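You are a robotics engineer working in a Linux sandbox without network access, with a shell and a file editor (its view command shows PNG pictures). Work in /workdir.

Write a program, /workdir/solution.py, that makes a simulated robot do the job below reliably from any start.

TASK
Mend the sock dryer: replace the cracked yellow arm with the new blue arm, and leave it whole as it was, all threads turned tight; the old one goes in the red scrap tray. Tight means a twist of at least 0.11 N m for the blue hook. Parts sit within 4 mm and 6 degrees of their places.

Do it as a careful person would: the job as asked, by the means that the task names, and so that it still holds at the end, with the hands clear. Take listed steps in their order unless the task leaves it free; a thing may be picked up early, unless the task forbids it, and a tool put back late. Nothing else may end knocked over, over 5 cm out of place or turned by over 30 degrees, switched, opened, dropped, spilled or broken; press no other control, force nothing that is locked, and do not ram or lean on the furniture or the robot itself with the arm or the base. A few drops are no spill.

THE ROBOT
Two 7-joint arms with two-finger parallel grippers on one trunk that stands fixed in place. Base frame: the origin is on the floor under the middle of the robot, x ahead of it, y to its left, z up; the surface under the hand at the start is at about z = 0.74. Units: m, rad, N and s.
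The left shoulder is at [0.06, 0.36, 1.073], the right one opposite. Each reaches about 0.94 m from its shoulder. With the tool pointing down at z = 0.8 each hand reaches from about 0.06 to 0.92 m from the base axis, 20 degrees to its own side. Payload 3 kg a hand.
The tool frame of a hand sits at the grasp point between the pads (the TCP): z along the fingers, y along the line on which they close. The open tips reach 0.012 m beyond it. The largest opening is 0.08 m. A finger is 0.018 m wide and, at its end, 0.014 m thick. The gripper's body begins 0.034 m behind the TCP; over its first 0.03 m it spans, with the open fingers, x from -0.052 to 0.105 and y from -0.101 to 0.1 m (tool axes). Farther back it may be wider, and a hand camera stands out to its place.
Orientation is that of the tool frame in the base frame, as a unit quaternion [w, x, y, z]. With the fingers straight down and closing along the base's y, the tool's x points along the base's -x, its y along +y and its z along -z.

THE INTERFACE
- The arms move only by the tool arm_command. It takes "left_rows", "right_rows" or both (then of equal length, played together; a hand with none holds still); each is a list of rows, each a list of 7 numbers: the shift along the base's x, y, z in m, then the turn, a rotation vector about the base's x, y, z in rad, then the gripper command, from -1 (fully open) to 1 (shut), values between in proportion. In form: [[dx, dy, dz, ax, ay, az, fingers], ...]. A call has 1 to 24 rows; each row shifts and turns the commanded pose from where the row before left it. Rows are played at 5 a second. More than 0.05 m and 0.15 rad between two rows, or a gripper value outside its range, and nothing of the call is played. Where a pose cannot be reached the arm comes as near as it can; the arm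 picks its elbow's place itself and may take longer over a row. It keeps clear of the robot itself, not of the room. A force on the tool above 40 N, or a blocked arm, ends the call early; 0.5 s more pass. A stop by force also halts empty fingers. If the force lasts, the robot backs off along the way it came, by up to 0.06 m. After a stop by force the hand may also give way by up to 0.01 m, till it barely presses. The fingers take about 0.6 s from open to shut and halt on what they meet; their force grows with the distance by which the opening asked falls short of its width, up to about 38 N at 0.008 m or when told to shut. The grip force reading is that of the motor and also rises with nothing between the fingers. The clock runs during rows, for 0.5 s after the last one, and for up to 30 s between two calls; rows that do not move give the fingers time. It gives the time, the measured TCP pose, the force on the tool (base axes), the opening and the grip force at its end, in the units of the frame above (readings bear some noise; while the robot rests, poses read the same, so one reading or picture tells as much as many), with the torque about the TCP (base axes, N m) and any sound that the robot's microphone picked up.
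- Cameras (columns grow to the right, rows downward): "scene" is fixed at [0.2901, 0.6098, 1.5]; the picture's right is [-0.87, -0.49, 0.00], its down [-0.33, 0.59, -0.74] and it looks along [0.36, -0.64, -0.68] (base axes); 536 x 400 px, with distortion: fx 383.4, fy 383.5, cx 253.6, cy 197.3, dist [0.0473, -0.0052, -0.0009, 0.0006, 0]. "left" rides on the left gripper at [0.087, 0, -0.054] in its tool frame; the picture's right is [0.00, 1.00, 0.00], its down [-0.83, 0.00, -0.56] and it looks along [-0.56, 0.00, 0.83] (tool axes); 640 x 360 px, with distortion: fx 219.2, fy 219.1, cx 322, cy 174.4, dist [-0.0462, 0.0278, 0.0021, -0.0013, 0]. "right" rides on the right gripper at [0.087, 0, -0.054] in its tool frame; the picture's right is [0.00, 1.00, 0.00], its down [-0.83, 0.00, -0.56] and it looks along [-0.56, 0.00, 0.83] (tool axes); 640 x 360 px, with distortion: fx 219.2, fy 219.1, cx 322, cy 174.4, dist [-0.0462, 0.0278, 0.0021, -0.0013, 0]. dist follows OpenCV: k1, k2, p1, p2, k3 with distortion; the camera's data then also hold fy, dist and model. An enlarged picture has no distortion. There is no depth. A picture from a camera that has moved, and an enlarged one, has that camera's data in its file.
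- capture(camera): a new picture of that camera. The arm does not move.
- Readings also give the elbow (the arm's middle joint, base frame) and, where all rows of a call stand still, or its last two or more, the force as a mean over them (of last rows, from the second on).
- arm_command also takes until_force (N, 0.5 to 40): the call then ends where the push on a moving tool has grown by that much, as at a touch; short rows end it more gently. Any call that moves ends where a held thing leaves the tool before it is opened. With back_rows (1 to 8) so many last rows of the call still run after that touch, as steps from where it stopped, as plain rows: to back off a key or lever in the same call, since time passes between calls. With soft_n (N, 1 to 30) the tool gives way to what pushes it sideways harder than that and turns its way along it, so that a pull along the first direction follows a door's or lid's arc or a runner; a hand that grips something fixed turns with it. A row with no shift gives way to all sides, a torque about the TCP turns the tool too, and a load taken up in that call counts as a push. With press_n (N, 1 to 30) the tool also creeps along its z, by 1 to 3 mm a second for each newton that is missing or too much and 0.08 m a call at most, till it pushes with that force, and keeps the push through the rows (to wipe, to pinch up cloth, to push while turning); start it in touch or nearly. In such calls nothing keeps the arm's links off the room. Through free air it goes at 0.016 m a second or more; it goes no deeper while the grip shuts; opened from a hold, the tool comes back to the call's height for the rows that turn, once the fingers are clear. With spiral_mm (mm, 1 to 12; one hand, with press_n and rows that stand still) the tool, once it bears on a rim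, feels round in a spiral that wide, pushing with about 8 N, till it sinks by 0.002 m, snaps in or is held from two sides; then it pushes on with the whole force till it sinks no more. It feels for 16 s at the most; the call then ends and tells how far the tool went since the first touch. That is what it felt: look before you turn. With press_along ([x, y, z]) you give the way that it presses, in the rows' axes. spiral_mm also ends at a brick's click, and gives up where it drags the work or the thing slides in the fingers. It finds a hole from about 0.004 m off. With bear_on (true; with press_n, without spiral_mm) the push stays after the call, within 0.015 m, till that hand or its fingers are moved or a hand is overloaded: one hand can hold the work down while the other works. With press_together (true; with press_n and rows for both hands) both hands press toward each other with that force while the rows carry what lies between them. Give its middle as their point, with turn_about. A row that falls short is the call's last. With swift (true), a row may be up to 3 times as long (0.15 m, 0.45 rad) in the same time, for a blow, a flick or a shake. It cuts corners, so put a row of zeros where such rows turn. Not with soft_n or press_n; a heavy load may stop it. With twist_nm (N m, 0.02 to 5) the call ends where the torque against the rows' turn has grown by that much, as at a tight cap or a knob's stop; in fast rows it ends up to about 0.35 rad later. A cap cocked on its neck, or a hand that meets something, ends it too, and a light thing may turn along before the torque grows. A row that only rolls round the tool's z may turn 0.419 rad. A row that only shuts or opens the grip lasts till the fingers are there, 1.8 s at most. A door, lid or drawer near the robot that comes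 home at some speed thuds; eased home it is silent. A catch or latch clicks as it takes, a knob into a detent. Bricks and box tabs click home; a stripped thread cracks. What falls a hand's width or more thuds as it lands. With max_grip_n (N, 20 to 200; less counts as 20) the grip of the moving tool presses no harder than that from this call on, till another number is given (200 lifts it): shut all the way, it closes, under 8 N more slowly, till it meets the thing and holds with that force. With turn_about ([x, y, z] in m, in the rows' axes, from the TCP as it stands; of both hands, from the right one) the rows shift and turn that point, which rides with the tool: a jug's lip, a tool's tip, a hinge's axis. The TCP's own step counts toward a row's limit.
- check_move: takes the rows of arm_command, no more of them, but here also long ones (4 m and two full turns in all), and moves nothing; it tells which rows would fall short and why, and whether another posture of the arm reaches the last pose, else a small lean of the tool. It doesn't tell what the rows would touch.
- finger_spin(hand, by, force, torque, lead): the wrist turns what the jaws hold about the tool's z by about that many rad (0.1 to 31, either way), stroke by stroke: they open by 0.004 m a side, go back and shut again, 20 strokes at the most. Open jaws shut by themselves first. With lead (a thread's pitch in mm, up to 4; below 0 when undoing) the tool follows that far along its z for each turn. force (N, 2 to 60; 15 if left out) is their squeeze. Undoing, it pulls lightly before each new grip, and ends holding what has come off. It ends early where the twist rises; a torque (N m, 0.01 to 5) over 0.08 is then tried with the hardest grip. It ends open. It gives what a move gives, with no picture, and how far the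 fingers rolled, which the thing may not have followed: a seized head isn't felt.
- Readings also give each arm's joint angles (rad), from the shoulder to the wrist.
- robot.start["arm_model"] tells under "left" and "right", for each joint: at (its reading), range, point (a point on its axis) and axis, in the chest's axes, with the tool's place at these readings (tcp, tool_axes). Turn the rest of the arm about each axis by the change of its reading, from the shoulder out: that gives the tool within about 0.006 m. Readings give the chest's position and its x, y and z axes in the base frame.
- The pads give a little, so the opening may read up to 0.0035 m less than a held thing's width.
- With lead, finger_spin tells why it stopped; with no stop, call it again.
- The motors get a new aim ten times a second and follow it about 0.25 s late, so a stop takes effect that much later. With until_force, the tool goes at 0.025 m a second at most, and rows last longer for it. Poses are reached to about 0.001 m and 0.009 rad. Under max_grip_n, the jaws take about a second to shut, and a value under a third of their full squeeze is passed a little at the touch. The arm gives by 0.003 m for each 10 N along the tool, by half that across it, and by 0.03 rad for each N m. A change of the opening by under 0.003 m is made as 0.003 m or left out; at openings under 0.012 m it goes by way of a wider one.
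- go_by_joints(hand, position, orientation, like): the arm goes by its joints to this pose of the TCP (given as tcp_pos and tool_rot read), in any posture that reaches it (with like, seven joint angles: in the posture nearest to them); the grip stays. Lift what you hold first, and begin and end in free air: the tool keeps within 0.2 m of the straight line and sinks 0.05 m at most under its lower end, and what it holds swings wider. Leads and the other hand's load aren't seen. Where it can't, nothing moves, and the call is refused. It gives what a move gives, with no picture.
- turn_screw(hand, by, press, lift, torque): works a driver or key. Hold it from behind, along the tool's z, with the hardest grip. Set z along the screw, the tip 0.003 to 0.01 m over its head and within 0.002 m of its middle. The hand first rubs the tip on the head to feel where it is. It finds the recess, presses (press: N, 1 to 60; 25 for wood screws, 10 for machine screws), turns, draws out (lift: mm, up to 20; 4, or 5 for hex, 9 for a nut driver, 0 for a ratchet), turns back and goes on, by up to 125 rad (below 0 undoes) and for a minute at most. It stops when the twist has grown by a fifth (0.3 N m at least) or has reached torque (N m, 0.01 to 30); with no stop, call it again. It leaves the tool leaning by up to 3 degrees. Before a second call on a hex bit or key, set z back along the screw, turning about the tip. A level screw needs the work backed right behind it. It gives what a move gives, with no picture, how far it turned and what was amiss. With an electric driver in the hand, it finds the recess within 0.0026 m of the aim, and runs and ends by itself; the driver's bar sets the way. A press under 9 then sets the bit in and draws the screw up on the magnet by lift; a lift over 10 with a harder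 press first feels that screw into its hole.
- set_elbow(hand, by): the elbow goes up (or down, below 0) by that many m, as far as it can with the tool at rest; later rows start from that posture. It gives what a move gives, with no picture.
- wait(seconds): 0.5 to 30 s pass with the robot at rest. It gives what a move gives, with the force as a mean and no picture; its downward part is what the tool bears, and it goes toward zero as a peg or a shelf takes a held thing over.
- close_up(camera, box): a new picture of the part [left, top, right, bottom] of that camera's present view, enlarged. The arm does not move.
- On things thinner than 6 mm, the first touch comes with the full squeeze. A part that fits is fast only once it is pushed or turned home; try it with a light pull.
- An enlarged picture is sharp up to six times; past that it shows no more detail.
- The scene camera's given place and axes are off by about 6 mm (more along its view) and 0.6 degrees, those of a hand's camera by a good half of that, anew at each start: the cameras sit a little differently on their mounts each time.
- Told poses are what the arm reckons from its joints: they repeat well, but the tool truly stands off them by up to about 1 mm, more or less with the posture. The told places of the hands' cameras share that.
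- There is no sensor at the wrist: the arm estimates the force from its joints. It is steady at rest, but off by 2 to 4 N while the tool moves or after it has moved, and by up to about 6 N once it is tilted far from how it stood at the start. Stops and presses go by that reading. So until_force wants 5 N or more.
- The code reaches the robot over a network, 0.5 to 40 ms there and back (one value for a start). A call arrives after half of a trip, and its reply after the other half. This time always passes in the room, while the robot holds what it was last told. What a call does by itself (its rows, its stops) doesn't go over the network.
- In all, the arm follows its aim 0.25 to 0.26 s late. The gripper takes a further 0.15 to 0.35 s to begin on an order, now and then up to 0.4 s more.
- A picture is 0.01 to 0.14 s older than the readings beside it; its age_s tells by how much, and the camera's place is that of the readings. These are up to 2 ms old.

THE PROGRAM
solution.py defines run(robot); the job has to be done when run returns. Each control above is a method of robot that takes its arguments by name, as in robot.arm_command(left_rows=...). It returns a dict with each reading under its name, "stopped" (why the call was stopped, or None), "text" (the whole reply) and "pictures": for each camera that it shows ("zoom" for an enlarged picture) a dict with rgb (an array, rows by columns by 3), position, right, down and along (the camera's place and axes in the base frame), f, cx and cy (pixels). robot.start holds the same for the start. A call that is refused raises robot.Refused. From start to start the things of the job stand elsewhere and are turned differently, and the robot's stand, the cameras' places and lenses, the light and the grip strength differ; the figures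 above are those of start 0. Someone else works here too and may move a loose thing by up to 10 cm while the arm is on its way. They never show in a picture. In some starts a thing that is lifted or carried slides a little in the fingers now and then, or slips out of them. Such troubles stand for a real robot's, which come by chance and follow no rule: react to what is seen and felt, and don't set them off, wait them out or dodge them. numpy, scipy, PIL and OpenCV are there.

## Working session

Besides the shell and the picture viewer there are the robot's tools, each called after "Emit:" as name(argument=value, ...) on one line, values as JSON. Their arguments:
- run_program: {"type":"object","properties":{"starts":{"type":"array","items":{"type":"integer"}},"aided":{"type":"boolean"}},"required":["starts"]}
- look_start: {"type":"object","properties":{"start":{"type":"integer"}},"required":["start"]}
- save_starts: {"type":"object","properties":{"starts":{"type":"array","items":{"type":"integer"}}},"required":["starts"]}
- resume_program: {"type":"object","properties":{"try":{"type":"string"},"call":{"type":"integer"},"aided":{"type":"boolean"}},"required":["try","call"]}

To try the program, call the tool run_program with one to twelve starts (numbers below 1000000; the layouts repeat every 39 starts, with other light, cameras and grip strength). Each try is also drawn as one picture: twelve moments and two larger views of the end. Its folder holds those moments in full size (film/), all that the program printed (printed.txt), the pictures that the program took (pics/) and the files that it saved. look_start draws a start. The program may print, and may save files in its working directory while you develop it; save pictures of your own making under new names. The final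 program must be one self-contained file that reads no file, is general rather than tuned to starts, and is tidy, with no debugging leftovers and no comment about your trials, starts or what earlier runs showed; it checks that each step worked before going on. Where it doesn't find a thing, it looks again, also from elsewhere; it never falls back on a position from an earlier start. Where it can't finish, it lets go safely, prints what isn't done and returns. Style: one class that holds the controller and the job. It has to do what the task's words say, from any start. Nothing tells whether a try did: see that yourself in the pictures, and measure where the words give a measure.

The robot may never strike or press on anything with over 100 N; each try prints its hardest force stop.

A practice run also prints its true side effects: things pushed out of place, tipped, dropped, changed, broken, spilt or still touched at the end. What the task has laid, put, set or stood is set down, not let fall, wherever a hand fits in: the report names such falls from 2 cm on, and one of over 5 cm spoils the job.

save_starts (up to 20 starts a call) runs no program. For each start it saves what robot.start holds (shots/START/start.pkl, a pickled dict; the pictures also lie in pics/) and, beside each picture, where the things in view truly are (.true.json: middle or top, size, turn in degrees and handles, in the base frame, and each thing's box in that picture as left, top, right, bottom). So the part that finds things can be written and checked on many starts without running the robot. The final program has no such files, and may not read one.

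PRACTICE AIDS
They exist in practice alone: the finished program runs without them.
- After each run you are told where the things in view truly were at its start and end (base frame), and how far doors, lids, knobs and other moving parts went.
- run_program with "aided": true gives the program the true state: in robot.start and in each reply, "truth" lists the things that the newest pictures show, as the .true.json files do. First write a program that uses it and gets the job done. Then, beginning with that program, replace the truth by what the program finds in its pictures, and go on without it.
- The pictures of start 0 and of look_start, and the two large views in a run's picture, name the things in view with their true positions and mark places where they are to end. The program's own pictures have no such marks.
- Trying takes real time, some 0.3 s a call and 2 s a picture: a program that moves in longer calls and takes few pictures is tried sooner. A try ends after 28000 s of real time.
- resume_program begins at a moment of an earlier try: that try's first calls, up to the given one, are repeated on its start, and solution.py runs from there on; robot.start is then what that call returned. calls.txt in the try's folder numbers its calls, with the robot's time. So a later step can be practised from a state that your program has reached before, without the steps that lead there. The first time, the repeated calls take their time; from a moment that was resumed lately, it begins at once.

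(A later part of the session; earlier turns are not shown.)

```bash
                        for along in (1, -1):
                            closing, way = along * np.array([np.cos(slant), 0, np.sin(slant)]), np.array([0, across, 0])
                            tool = frame((x, 0, z), np.c_[np.cross(closing, way), closing, way])
                            grips.append((withdrawn(tool @ frame(turn=(0, lean, 0)), back), width))
        return grips

    def second_grips(self, name, tool, width):
        """The grips from above that leave room for another hand, which holds the part with this grip."""
        first = cKDTree(apply(tool, self.gripper(width + 0.014)))
        return [grip for grip in self.top_grips(name)
                if first.query(apply(grip[0], self.gripper(grip[1] + self.PLAY)))[0].min() > 0.01]

    def choose_grip(self, name, aim):
        """A hand and a grip for a part as it lies.

        aim(hand, in_hand) is the tool's pose at the part's destination, or None if it cannot be brought there
        like that. Failing such a grip, one is chosen that allows a hand-over, and failing that any.
        """
        pose = self.pose[name]
        choices = []
        for hand in self.SIDE:
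            relief = self.relief(hand, [name])
            for order, grips in enumerate((self.top_grips(name), self.other_grips(name))):
                for number, (offset, width) in enumerate(grips):
                    tool, rank = pose @ offset, number if order or name.endswith("arm") else 0
                    if tilt(tool @ self.DOWN) < 0.9 and all(
                            self.fits(withdrawn(tool, by), width + self.PLAY, relief) for by in (0, 0.055)):
                        cost = self.stretch(hand, tool) + 0.03 * abs(self.roll(hand, tool))
                        choices.append(((order, rank // (1 + 31 * order), cost), hand, (offset, width)))
        choices.sort(key=lambda choice: choice[0])
        tests = (lambda hand, grip: aim(hand, inv(grip[0])) is not None,
                 lambda hand, grip: name != "old arm" and self.second_grips(name, *grip),
                 lambda hand, grip: True)
        for test in tests:
            for _, hand, grip in choices:
                if self.can_reach(hand, pose @ grip[0], withdrawn(pose @ grip[0], 0.055)) and test(hand, grip):
                    return hand, grip
        raise RuntimeError(f"neither hand can get at the {name}")

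    # ------------------------------------------------------------------ handling parts

    def pick_up(self, hand, name, grip):
        """Close the hand on a thing, after a last look at it from close by."""
        offset, width = grip
        pose = self.everything()[name]
        self.set_opening(hand, width + self.PLAY)
        self.travel(hand, withdrawn(pose @ offset, 0.055))
        if name == "lid" and self.on_stud(hand, pose):
            pose = frame(self.dryer[hand][:3, 3], pose[:3, :3])
        else:
            turn = 1e-4 if name == "lid" else 0.08
            pose, share = self.examine(hand, name, pose, (0.004, 0.004, 0.0007, 0.005, 0.005, turn))
            if share < 0.5:
                raise RuntimeError(f"the {name} is not where it was")
        self.settle(hand, withdrawn(pose @ offset, 0.03))
        if self.feel(hand, pose @ offset) > 0.004 or not self.close_on(hand, name, pose, grip):
            self.move(hand, withdrawn(self.tool(hand), 0.055), 0.02)
            raise RuntimeError(f"the fingers missed the {name}")

    def close_on(self, hand, name, pose, grip):
        """Shut the fingers, which centre the thing between them; False if they do not hold it."""
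        offset, width = grip
        self.set_opening(hand, 0)
        if abs(self.opening(hand) - (width - 0.001)) > 0.004:
            self.set_opening(hand, width + self.PLAY)
            return False
        miss = inv(self.tool(hand)) @ pose @ offset
        self.held[hand] = (name, frame(miss[:3, 3] * (1, 0, 1), rotvec(miss) * (0, 1, 0)) @ inv(offset))
        self.width[hand] = self.opening(hand)
        self.pose.pop(name, None)
        return True

    def draw_out(self, hand, height):
        """Lift the held thing straight off whatever it sits in or lies on."""
        if self.feel(hand, raised(self.tool(hand), height), 15) > 0.005:
            name = self.held[hand][0]
            self.let_go(hand)
            raise RuntimeError(f"the {name} does not come free")

    def measure_grip(self, hand):
        """See how the held thing sits between the fingers, in which it may have slid."""
        name, in_hand = self.held[hand]
        tool = self.tool(hand)
        for slack in (1, 3):
            doubt = (0.003 * slack, 0.0005, 0.004 * slack, 0.005, 0.05 * slack, 0.005)
            pose, share = self.examine(hand, name, tool @ in_hand, doubt, tool, 0.008 * slack)
            if share > 0.55:
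                self.held[hand] = (name, inv(tool) @ pose)
                return

    def holding(self, hand, pose):
        """The tool pose that puts the held thing at this pose."""
        return pose @ inv(self.held[hand][1])

    def let_go(self, hand):
        """Open the hand and take it back along its fingers."""
        self.check_grip(hand)
        self.forget(hand)
        self.set_opening(hand, self.width[hand] + 0.016)
        self.move(hand, withdrawn(self.tool(hand), 0.05), 0.02)

    def hover(self, hand, place):
        """Bring the held thing over the place where it is to be set down."""
        self.travel(hand, self.above(hand, self.holding(hand, place @ self.rest(*self.held[hand])), 0.21))

    def put_down(self, hand, place):
        """Lower the held thing until it bears at this place, and leave it there."""
        self.measure_grip(hand)
        name, in_hand = self.held[hand]
        rest = self.rest(name, in_hand)
        self.travel(hand, self.holding(hand, raised(place @ rest, 0.035)))
        if not 0.001 < self.feel(hand, self.holding(hand, raised(place @ rest, -0.008)), 5) < 0.022:
            raise RuntimeError(f"the {name} does not bear where it should")
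        if name.endswith("arm") and tilt(rest) < 1:
            self.tip_over(hand, place)
            self.pose[name] = (place @ frame((0, 0.055, 0.005), (np.pi / 2, 0, 0))
                               @ frame((0, -rest[1, 3], 0)) @ rest)
        else:
            self.let_go(hand)

    def tip_over(self, hand, place):
        """Let an arm that stands on its tenon and inner peg down onto its side, leaning on a finger."""
        self.forget(hand)
        self.set_opening(hand, 0.028)
        x, y, radius = (inv(place) @ self.tool(hand))[:3, 3]
        yaw = heading(inv(place) @ self.tool(hand) @ self.DOWN)
        path = [place @ frame((x, y + 0.009 - (radius + 0.008) * np.sin(angle), max(radius * np.cos(angle), 0.015)),
                              (0, -0.41 * max(0.0, 1 - angle / 0.8), 0)) @ frame(turn=(0, 0, yaw)) @ self.DOWN
                for angle in np.radians(np.arange(4, 91, 4))]
        self.follow(hand, path + [path[-1] @ frame((0, 0.001 * k, 0)) for k in range(1, 4)], until_force=12)
        self.move(hand, self.above(hand, self.tool(hand), 0.1), 0.015)

    def put_aside(self, hand, user):
        """Put the held thing on a free part of the table, within the user's reach."""
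        for _ in range(4):
            place = self.free_place(hand, user)
            self.hover(hand, place)
            column, row = self.cells(place[:3, 3]).round().astype(int)
            if self.clearance(self.note_table(self.look(hand)))[row, column] > 0.02:
                return self.put_down(hand, place)
            self.bare[row - 6:row + 7, column - 6:column + 7] = -3
        raise RuntimeError(f"there is no place to put the {self.held[hand][0]}")

    def meeting(self, giver):
        """A pose of the held part in the air and a grip with which the other hand can take it there; or None."""
        taker, (name, in_hand) = self.other(giver), self.held[giver]
        first, relief = inv(in_hand), self.relief(giver)
        at = (min(self.dryer[giver][0, 3] - 0.14, 0.58), 0, self.table + 0.26)
        for grip in self.second_grips(name, first, self.width[giver]):
            a, b = first[:3, 2], grip[0][:3, 2]
            upright = Rotation.align_vectors([(0, 0, -1), (0, self.SIDE[taker], 0)], [a + b, a - b])[0].as_matrix()
            for yaw, lean in sorted(lattice((-0.9, 0.9), (-0.3, 0.3), step=0.3), key=norm):
                pose = frame(at, (0, 0, yaw)) @ frame(turn=(lean, 0, 0)) @ frame(turn=upright) @ frame(-grip[0][:3, 3])
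                tools = {giver: pose @ first, taker: pose @ grip[0]}
                if all(self.fits(tool, 0.08, relief) and self.can_reach(hand, tool, withdrawn(tool, 0.12))
                       for hand, tool in tools.items()):
                    return pose, grip
        return None

    def hand_over(self, giver):
        """Pass a part that is held by its side to the other hand, which takes it by its top; False if it cannot."""
        taker, name = self.other(giver), self.held[giver][0]
        self.measure_grip(giver)
        meeting = self.meeting(giver)
        if meeting is None:
            return False
        pose, grip = meeting
        self.travel(giver, self.holding(giver, pose))
        self.measure_grip(giver)
        self.travel(taker, withdrawn(self.everything()[name] @ grip[0], 0.12))
        self.pick_up(taker, name, grip)
        self.let_go(giver)
        self.move(giver, withdrawn(self.tool(giver), 0.07))
        return True

    def fetch(self, name, aim, user):
        """Get a part into a hand that can bring it to its destination (see choose_grip); returns the hand."""
        for _ in range(8):
            hand = self.holder(name)
            if hand is None:
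                hand, grip = self.choose_grip(name, aim)
                self.work_with(hand)
                self.pick_up(hand, name, grip)
                if name != "hook" or not self.on_stud(hand, self.everything()[name]):
                    self.draw_out(hand, 0.045 if self.tool(hand)[2, 3] > self.table + 0.05 else 0.015)
            self.work_with(hand)
            if aim(hand, self.held[hand][1]) is not None:
                return hand
            if name == "old arm" or not self.hand_over(hand):
                self.put_aside(hand, user)
                self.locate(user, name)
        raise RuntimeError(f"the {name} could not be taken the right way")

    def fetch_for(self, name, seat):
        """Get a part into a hand that can lower it into its seat, which is given in the dryer's frame."""
        def aim(hand, in_hand):
            tool = self.dryer[hand] @ seat @ inv(in_hand)
            return tool if tilt(tool @ self.DOWN) < 0.35 and self.can_reach(hand, tool, raised(tool, 0.06)) else None

        return self.fetch(name, aim, self.hub_hand())

    def let_in(self, hand, seat, depth, slack):
        """Bring the held part over its seat (in the dryer's frame) and lower it by depth into it."""
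        def tool(lift):
            return self.holding(hand, raised(self.dryer[hand] @ seat, lift))

        def short_by():
            return self.tool(hand)[2, 3] - tool(0)[2, 3]

        name = self.held[hand][0]
        self.travel(hand, self.above(hand, tool(depth + 0.06), 0))
        self.measure_grip(hand)
        self.move(hand, tool(depth + 0.025), 0.02)
        self.measure_dryer(hand)
        self.settle(hand, tool(depth + 0.01), self.held[hand][1][:3, 3])
        self.feel(hand, raised(self.tool(hand), -short_by() - 0.003), 6)
        if short_by() > slack and name != "new arm":
            self.play(hand, [np.zeros(6)] * 6, press_n=8, spiral_mm=3)
            self.check_grip(hand)
        if short_by() > slack:
            self.draw_out(hand, depth + 0.02 - short_by())
            raise RuntimeError(f"the {name} did not go into its seat")

    # ------------------------------------------------------------------ the thread

    def on_stud(self, hand, pose):
        """Whether the lid or the hook, at this pose, is on the hub's stud."""
        place = (inv(self.dryer[hand]) @ pose)[:3, 3]
        return norm(place[:2]) < 0.006 and -0.008 < place[2] < 0.03 and tilt(pose) < 0.3

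    def turn_hook(self, hand, angle, rate, **options):
        """Turn the held hook about the vertical, rising or sinking with its thread."""
        before = self.roll(hand, self.tool(hand))
        rows = int(np.ceil(abs(angle) / rate))
        step = np.array([0, 0, self.PITCH / (2 * np.pi), 0, 0, 1]) * angle / rows
        stopped = self.play(hand, [step] * rows, **options)
        self.undone += self.roll(hand, self.tool(hand)) - before
        self.check_grip(hand)
        return stopped

    def stroke(self, hand, way):
        """The size of the next stroke in this direction: up to a quarter turn past the wrist's middle."""
        return min(np.pi, np.pi / 2 - way * self.roll(hand, self.tool(hand)))

    def regrip(self, hand, swing):
        """Open wide, swing the hand by this angle and grip the hook on the stud again."""
        self.forget(hand)
        self.set_opening(hand, 0.08)
        lift = self.LID_HEIGHT + self.PITCH * max(self.undone, 0) / (2 * np.pi)
        hook = self.pose["hook"] = frame(apply(self.dryer[hand], (0, 0, lift)), (0, 0, heading(self.pose["hook"])))
        if swing and self.play(hand, [np.array([0, 0, 0, 0, 0, swing / 8])] * 8):
            raise RuntimeError("the fingers touched the hook")
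        grip = min(self.top_grips("hook"), key=lambda grip: norm(hook @ grip[0] - self.tool(hand)))
        self.move(hand, hook @ grip[0])
        if not self.close_on(hand, "hook", hook, grip):
            raise RuntimeError("the fingers missed the hook")

    def is_fast(self, hand):
        """Try the held hook with a light pull."""
        before = self.tool(hand)[2, 3]
        self.play(hand, [np.array([0, 0, 0.0015, 0, 0, 0])] * 2)
        self.check_grip(hand)
        if self.tool(hand)[2, 3] - before > 0.0011:
            return False
        self.play(hand, [np.array([0, 0, -0.0015, 0, 0, 0])] * 2)
        return True

    def unscrew(self, hand):
        """Turn the held hook until it comes off."""
        self.tight = False
        for _ in range(30):
            if self.stroke(hand, 1) > 0.2 and self.turn_hook(hand, self.stroke(hand, 1), 0.25):
                self.let_go(hand)
                raise RuntimeError("the hook could not be turned")
            if not self.is_fast(hand):
                self.draw_out(hand, 0.02)
                self.thread = max(self.thread, self.undone)
                return
            self.regrip(hand, -np.pi)
        raise LookupError("the hook does not come off")

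    def start_thread(self, hand):
        """Press the hook lightly on the stud and turn it until the thread holds it."""
        self.undone = self.thread - np.pi / 2
        if self.stroke(hand, -1) < 1.2:
            self.regrip(hand, np.pi)
        elif norm((inv(self.dryer[hand]) @ self.tool(hand))[:2, 3]) > 0.002:
            self.regrip(hand, 0)
        self.turn_hook(hand, -self.stroke(hand, -1), 0.2, press_n=4)
        if not self.is_fast(hand):
            self.draw_out(hand, 0.02)
            raise RuntimeError("the hook's thread did not take")

    def twist(self, hand):
        """The torque about the vertical that the resting hand bears."""
        self.play(hand, [np.zeros(6)] * 3)
        return self.now[hand + "_moment"][2]

    def tighten(self, hand):
        """Creep on until the hook is tight and, if that takes little more, faces as it did; False if it turns freely."""
        for step in range(16):
            twist = self.twist(hand)
            ahead = heading(inv(self.dryer[hand] @ self.hook_seat) @ self.everything()["hook"])
            if twist > 0.8 or (twist > 0.5 and not 0.0 < ahead < 0.5):
                self.forget(hand)
                self.set_opening(hand, 0.03)
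                self.tight = twist - self.twist(hand) > 0.2
                self.move(hand, withdrawn(self.tool(hand), 0.05), 0.02)
                return True
            if step >= 5 and twist < 0.2:
                break
            self.turn_hook(hand, -0.035, 0.02)
        return False

    def screw_on(self, hand):
        """Turn the held hook down its thread until it is tight, and let it go."""
        for _ in range(40):
            if self.stroke(hand, -1) < 0.2:
                self.regrip(hand, np.pi)
            swift = min(self.undone - 1.2 * np.pi, self.stroke(hand, -1))
            if swift > 0.1:
                stopped = self.turn_hook(hand, -swift, 0.25, twist_nm=0.5)
            else:
                stopped = self.turn_hook(hand, -self.stroke(hand, -1), 0.07, twist_nm=0.3)
            if (stopped or self.now[hand + "_moment"][2] > 0.45) and self.tighten(hand):
                return
            if self.undone < -4 * np.pi:
                break
        self.let_go(hand)
        raise RuntimeError("the hook does not come tight")

    # ------------------------------------------------------------------ the job

    def hub_hand(self):
        return self.nearest_hand(self.dryer["left"])

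    def is_aside(self, hand, name):
        """Whether a part is down on the table."""
        return apply(self.pose[name], np.vstack(self.pieces(name)))[:, 2].min() < self.table + 0.02

    def is_scrapped(self, hand, name):
        """Whether the old arm lies within the tray's rim."""
        self.locate(hand, "tray")
        corners = apply(inv(self.pose["tray"]) @ self.pose[name], np.vstack(self.pieces(name)))
        return (np.abs(corners) < (0.114, 0.074, 0.03)).all()

    def seat(self, name):
        """Where a part belongs, in the dryer's frame."""
        return {"new arm": self.slot(0, self.ARM_SAG), "lid": np.eye(4), "hook": self.hook_seat}[name]

    def is_fitted(self, hand, name):
        """Whether a close look shows a part in its seat, and the hook has been turned tight."""
        seat = self.dryer[hand] @ self.seat(name)
        if name != "new arm":
            seat = frame(seat[:3, 3], (0, 0, heading(self.pose[name])))
        corners = np.vstack(self.THINGS[name][1])
        if norm(apply(seat, corners) - apply(self.pose[name], corners), axis=1).max() > 0.012:
            return False
        pose, share = self.examine(hand, name, seat, (0.002, 0.002, 0.002, 0.01, 0.01, 0.03 if name != "lid" else 1e-4))
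        if share < 0.55 or norm(apply(seat, corners) - apply(pose, corners), axis=1).mean() > 0.0035:
            return False
        self.pose[name] = seat
        return name != "hook" or self.tight

    def take_off(self, name):
        """Take the hook or the lid off the dryer and stand it on the table."""
        def aim(hand, in_hand):
            pose = self.everything()[name]
            return pose if hand == self.hub_hand() or not self.on_stud(hand, pose) else None

        hand = self.fetch(name, aim, self.hub_hand())
        pose = self.everything()[name]
        if name == "hook" and self.on_stud(hand, pose):
            if self.hook_seat is None:
                self.hook_seat = frame((0, 0, self.LID_HEIGHT), (0, 0, heading(inv(self.dryer[hand]) @ pose)))
            self.unscrew(hand)
        self.put_aside(hand, self.hub_hand())

    def scrap(self, name):
        """Lay the old arm in the tray, after a last look at where that stands."""
        hand = self.fetch(name, self.tray_place, self.nearest_hand(self.pose["tray"]))
        for _ in range(3):
            place = self.tray_place(hand, self.held[hand][1])
            if place is None:
                break
            self.hover(hand, place)
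            before = self.pose["tray"]
            self.pose["tray"], share = self.glance(hand, "tray", before)
            if share < 0.45:
                self.pose["tray"] = before
                self.locate(hand, "tray")
            elif norm(self.pose["tray"][:2, 3] - before[:2, 3]) < 0.008:
                return self.put_down(hand, place)
        raise RuntimeError("the hand did not get over the tray")

    def fit_part(self, name):
        """Let the new arm or the lid into its seat."""
        seat, depth = (self.slot(), 0.038) if name == "new arm" else (self.seat(name), 0.033)
        hand = self.fetch_for(name, seat)
        self.let_in(hand, seat, depth, 0.003)
        self.let_go(hand)

    def fit_hook(self, name):
        """Screw the hook on, starting it so that it will face as it did when it is tight."""
        seat = self.seat(name) @ frame((0, 0, 0.005), (0, 0, 0.27))
        hand = self.hub_hand()
        if name in self.pose and self.on_stud(hand, self.pose[name]):
            self.pick_up(hand, name, self.choose_grip(name, lambda taker, _: seat if taker == hand else None)[1])
            if self.is_fast(hand):
                return self.screw_on(hand)
            self.draw_out(hand, 0.02)
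        hand = self.fetch_for(name, seat)
        self.let_in(hand, seat, 0.01, 0.003)
        self.start_thread(hand)
        self.screw_on(hand)

    def bring(self, name, action, is_done):
        """Repeat an action on a part until a fresh look shows that it has worked."""
        for turn in range(8):
            try:
                if not self.holder(name):
                    hand = self.hub_hand() if name in ("hook", "lid") else self.nearest_hand(self.pose[name])
                    self.locate(hand, name)
                    if is_done(hand, name):
                        return
                if turn < 7:
                    action(name)
            except (RuntimeError, self.robot.Refused) as trouble:
                print(f"Trouble: {trouble}.")
        raise RuntimeError(f"too much went wrong with the {name}")

    def withdraw(self):
        """Put down whatever is held and take both hands clear."""
        for hand in sorted(self.SIDE, key=lambda hand: hand in self.held):
            try:
                if hand in self.held:
                    self.put_aside(hand, hand)
                self.park(hand)
            except (RuntimeError, self.robot.Refused) as trouble:
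                print(f"The {hand} hand could not be taken clear: {trouble}.")

    def run(self):
        steps = [("take off the hook", "hook", self.take_off, self.is_aside),
                 ("take off the lid", "lid", self.take_off, self.is_aside),
                 ("scrap the old arm", "old arm", self.scrap, self.is_scrapped),
                 ("fit the new arm", "new arm", self.fit_part, self.is_fitted),
                 ("put the lid back", "lid", self.fit_part, self.is_fitted),
                 ("screw the hook tight", "hook", self.fit_hook, self.is_fitted)]
        try:
            self.survey()
            for hand in sorted(self.SIDE, key=lambda hand: hand == self.hub_hand()):
                self.calibrate(hand)
            while steps:
                self.bring(*steps[0][1:])
                steps.pop(0)
            print("The dryer is mended and the old arm is in the tray.")
        except (RuntimeError, LookupError, self.robot.Refused) as trouble:
            print(f"Giving up: {trouble}. Not done: {', '.join(step[0] for step in steps)}.")
        self.withdraw()


def run(robot):
    DryerRepair(robot).run()
E
python3 /tmp/edit1.py && python3 -m pyflakes src/main.py; python3 - <<'E'
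import sys,pickle,numpy as np,time
sys.path.insert(0,'src'); from main import *
s=pickle.load(open('shots/0/start.pkl','rb'))
class R: start=s; Refused=KeyError
j=DryerRepair(R)
print(s['arm_model']['left'].keys(), s['arm_model']['left']['tool_axes'], s['arm_model']['left'].get('tcp'))
for h in j.SIDE:
    t=time.time(); print(h, j.posture(h,j.tool(h)), s[h+'_joint angles'], time.time()-t)
for p,y,h in (((.68,-.05,.99),-.84,'right'),((.78,.05,.99),0,'left'),((.78,.05,.92),0,'left'),((.78,.05,.96),2,'left'),((.70,.096,.813),-.52,'right'),((.33,.36,1.07),0,'left')):
    print(p,h,j.posture(h,j.pointing_down(p,y)))
print(len(j.BODY))
E
```

```text
dict_keys(['at', 'range', 'point', 'axis', 'slides', 'tcp', 'tool_axes']) [[-1.0, 0.0004, 0.0003], [0.0004, 1.0, 0.0001], [-0.0003, 0.0001, -1.0]] [0.6497, 0.1536, 0.0939]
left [3.36301171e-01 2.01834137e-01 0.00000000e+00 1.56056468e+00
 1.51750022e-05 1.37910368e+00 3.36560647e-01] [0.271, 0.202, 0.075, 1.56, -0.016, 1.379, 0.346] 0.002413034439086914
right [ 2.73700814e-01 -1.10467397e-01  0.00000000e+00  2.12139152e+00
  5.47589678e-05  1.13060670e+00  2.75436921e-01] [0.171, -0.112, 0.099, 2.122, 0.01, 1.129, 0.267] 0.0015392303466796875
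(0.68, -0.05, 0.99) right [4.63976233e-01 5.17992597e-01 0.00000000e+00 1.54741994e+00
 1.43049825e-05 1.07599271e+00 1.30373864e+00]
(0.78, 0.05, 0.99) left [ 4.06178272e-01  9.32155555e-01  0.00000000e+00  8.45595900e-01
 -9.05386686e-07  1.36354682e+00  4.06452819e-01]
(0.78, 0.05, 0.92) left [4.06178851e-01 9.64369987e-01 0.00000000e+00 9.67478224e-01
 5.23301612e-06 1.20905617e+00 4.06452253e-01]
(0.78, 0.05, 0.96) left None
(0.7, 0.096, 0.813) right [ 6.19371850e-01  1.13068674e+00  0.00000000e+00  9.43363029e-01
 -2.18956211e-05  1.06673537e+00  1.13913797e+00]
(0.33, 0.36, 1.07) left [-7.29605200e-04 -9.46537946e-01  0.00000000e+00  2.85052113e+00
  2.23105619e-05  1.23743238e+00 -5.05586801e-04]
2910
python3.13: No module named pyflakes
```

```bash
cd /workdir && ls && cat dev.py && cat dev.sh && cat final.sh && cat lg.sh && wc src/main.py
```

```text
base.py
dev.py
dev.sh
e1.py
e10.py
e2.py
e3.py
e4.py
e5.py
e6.py
e7.py
e8.py
e9.py
final.sh
lg.sh
m.png
m1.py
m2.png
m2.py
mk.sh
mont.py
mounts.pkl
pics
runs
shots
solution.py
src
start0
t1.py
t2.py
t3.py
tab.py
vis0.py


# ======== development hooks (never part of the final file) ========
import functools, time, pickle, traceback
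_LOG = open('log.txt', 'w')
_depth = [0]
_J = [None]
def L(*a):
    t = _J[0].now['time'] if _J[0] else 0
    print(f"{t:6.1f} #{_N[0]:<4}" + '  ' * _depth[0], *a, file=_LOG, flush=True)
_N = [0]
def P(T):
    if T is None: return 'None'
    return f"[{T[0,3]*1e3:.1f} {T[1,3]*1e3:.1f} {T[2,3]*1e3:.1f} | {' '.join('%.1f'%v for v in Rotation.from_matrix(T[:3,:3]).as_euler('ZYX',degrees=True))}]"
def F(x):
    if isinstance(x, np.ndarray) and x.shape == (4, 4): return P(x)
    if isinstance(x, np.ndarray): return str(x.round(4)) if x.size < 13 else f'arr{x.shape}'
    if isinstance(x, (float, np.floating)): return f'{x:.4f}'
    if isinstance(x, dict): return 'view'
    if isinstance(x, (tuple, list)): return '(' + ', '.join(F(v) for v in x) + ')' if len(x) < 7 else f'list{len(x)}'
    return str(x)
def _state(j, hand):
    n = j.now
    return f"tcp {P(j.tool(hand) @ j.DOWN)} F{n[hand+'_contact_force']} M{n[hand+'_moment']} op {n[hand+'_opening']}"
def _trace(name, state=False, args=True, head=True):
    f = getattr(DryerRepair, name)
    @functools.wraps(f)
    def g(self, *a, **k):
        desc = name + '(' + (', '.join(F(v) for v in a) if args else '') + ')'
        if head: L('>', desc)
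        _depth[0] += head
        try: r = f(self, *a, **k)
        except Exception as e:
            _depth[0] -= head; L('!', name, repr(e)); raise
        _depth[0] -= head
        if r is not None or state or not head:
            L('<', name if head else desc, '=', F(r), _state(self, a[0]) if state else '')
        return r
    setattr(DryerRepair, name, g)
for n in STEPS + 'survey calibrate locate free_spot pick_up put_aside let_in unscrew screw_on lay_in_tray'.split(): _trace(n)
for n in 'feel settle turn_hook is_fast regrip release'.split(): _trace(n, state=True, head=False)
for n in ['spot']: _trace(n, args=False, head=False)
_trace('examine', args=False, head=False)
def _after(name, fn):
    f = getattr(DryerRepair, name)
    def g(self, *a, **k):
        pre = (dict(self.dryer), dict(self.held))
        r = f(self, *a, **k); fn(self, pre, *a); return r
    setattr(DryerRepair, name, g)
_after('solve_mount', lambda j, pre, h, *a: L('mount', h, P(inv(j.told_mount[h]) @ j.mount[h]), 'dryer', P(j.dryer[h])))
_after('measure_dryer', lambda j, pre, h: L('dryer', P(j.dryer[h]), 'change', P(inv(pre[0][h]) @ j.dryer[h])))
_after('measure_grip', lambda j, pre, h: L('grip change(tool frame)', P(j.held[h][1] @ inv(pre[1][h][1])), 'now', P(j.tool(h) @ j.held[h][1])))
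_fit = DryerRepair.fit
_K = [0]
def _fit2(self, models, poses, doubt, reach=0.008):
    x, shares = _fit(self, models, poses, doubt, reach)
    if DRAW in (1, 3):
        for (view, pieces, colour, hiders), pose, sh in zip(models, poses(x), shares):
            im = np.clip(view['rgb'], 0, 255).astype(np.uint8).copy()
            pts, nrm = self.outline(view, pose, pieces, hiders)
            for u in self.pixels(view, apply(pose, pts)):
                cv2.circle(im, tuple(int(v) for v in u * 8), 7, (0, 255, 0), -1, cv2.LINE_AA, 3)
            cv2.putText(im, f'{sh:.2f}', (5, 350), 0, 0.6, (255, 0, 0), 2)
            cv2.imwrite(f'fit_{_N[0]:03d}_{_K[0]:03d}.jpg', im[..., ::-1]); _K[0] += 1
    return x, shares
DryerRepair.fit = _fit2
class _Spy:
    def __init__(s, r): s._r = r; s.start = r.start; s.Refused = r.Refused; s.last = {}
    def __getattr__(s, n):
        f = getattr(s._r, n)
        def g(**k):
            _N[0] += 1
            try: r = f(**k)
            except s.Refused as e:
                L('REFUSED', n, str(e)[:200]); raise
            if r.get('stopped'): L('STOP', r['stopped'][:90])
            if DRAW > 1 and n == 'arm_command':
                h = 'left' if 'left_rows' in k else 'right'
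                L('      .', len(k[h + '_rows']), (np.sum(k[h + '_rows'], 0)[:3] * 1e3).round(1), '->', (np.array(r[h + '_tcp_pos']) * 1e3).round(1), r[h + '_contact_force'], r[h + '_moment'], r[h + '_opening'], h[0], np.round(r[h + '_joint angles'], 2).tolist())
            if DRAW > 1 and n == 'go_by_joints':
                h = k['hand']; L('      . J', np.round(k['position'], 3), '->', (np.array(r[h + '_tcp_pos']) * 1e3).round(1), h[0], np.round(r[h + '_joint angles'], 2).tolist())
            extra = [l for l in r['text'].split('\n') if l and not l.startswith(('left_', 'right_', 'time', 'chest', 'stopped in', 'right joints', 'left joints'))]
            if extra and n not in ('capture', 'close_up'): L('TEXT', extra)
            if n in ('capture', 'close_up') and r.get('truth'):
                tr = r['truth'] if isinstance(r['truth'], list) else r['truth']['things']
                for t in tr:
                    if 'centre' not in t: continue
                    key = t['name']; val = (t['centre'], t['yaw'], t.get('tilt'))
                    old = s.last.setdefault(key, [])
                    if val not in (old if key == 'blue arm' else old[-1:]):
                        old.append(val); L('   TRUTH', key, *val)
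            return r
        return g
def run(robot):
    t0 = time.process_time()
    j = _J[0] = DryerRepair(_Spy(robot))
    try: j.run()
    except Exception as e:
        L(traceback.format_exc()); print('CRASH', repr(e))
    L('cpu', time.process_time() - t0)
#!/bin/bash
# usage: dev.sh [DRAW]
{ cat src/main.py; echo; echo "DRAW=${1:-0}"; echo "STEPS='take_off_hook take_off_lid scrap_old_arm fit_new_arm put_on_lid put_on_hook'.split()"; cat dev.py; [ -n "$2" ] && cat $2; } > solution.py
python3 -m pyflakes src/main.py 2>/dev/null; python3 -c "import ast;ast.parse(open('solution.py').read())"
#!/bin/bash
cp src/main.py solution.py
#!/bin/bash
# lg.sh run [from-pattern] : compact log
f=$(ls -d runs/$1*| head -1)/log.txt
sed -n "/${2:-survey}/,\$p" $f | grep -v '^ *[0-9.]* #[0-9]* *\. ' | sed -e 's/  */ /g' -e 's/(\(right\|left\), \[[^]]*\]/(\1/' | cut -c1-${W:-170}
 1503  9104 79624 src/main.py
```

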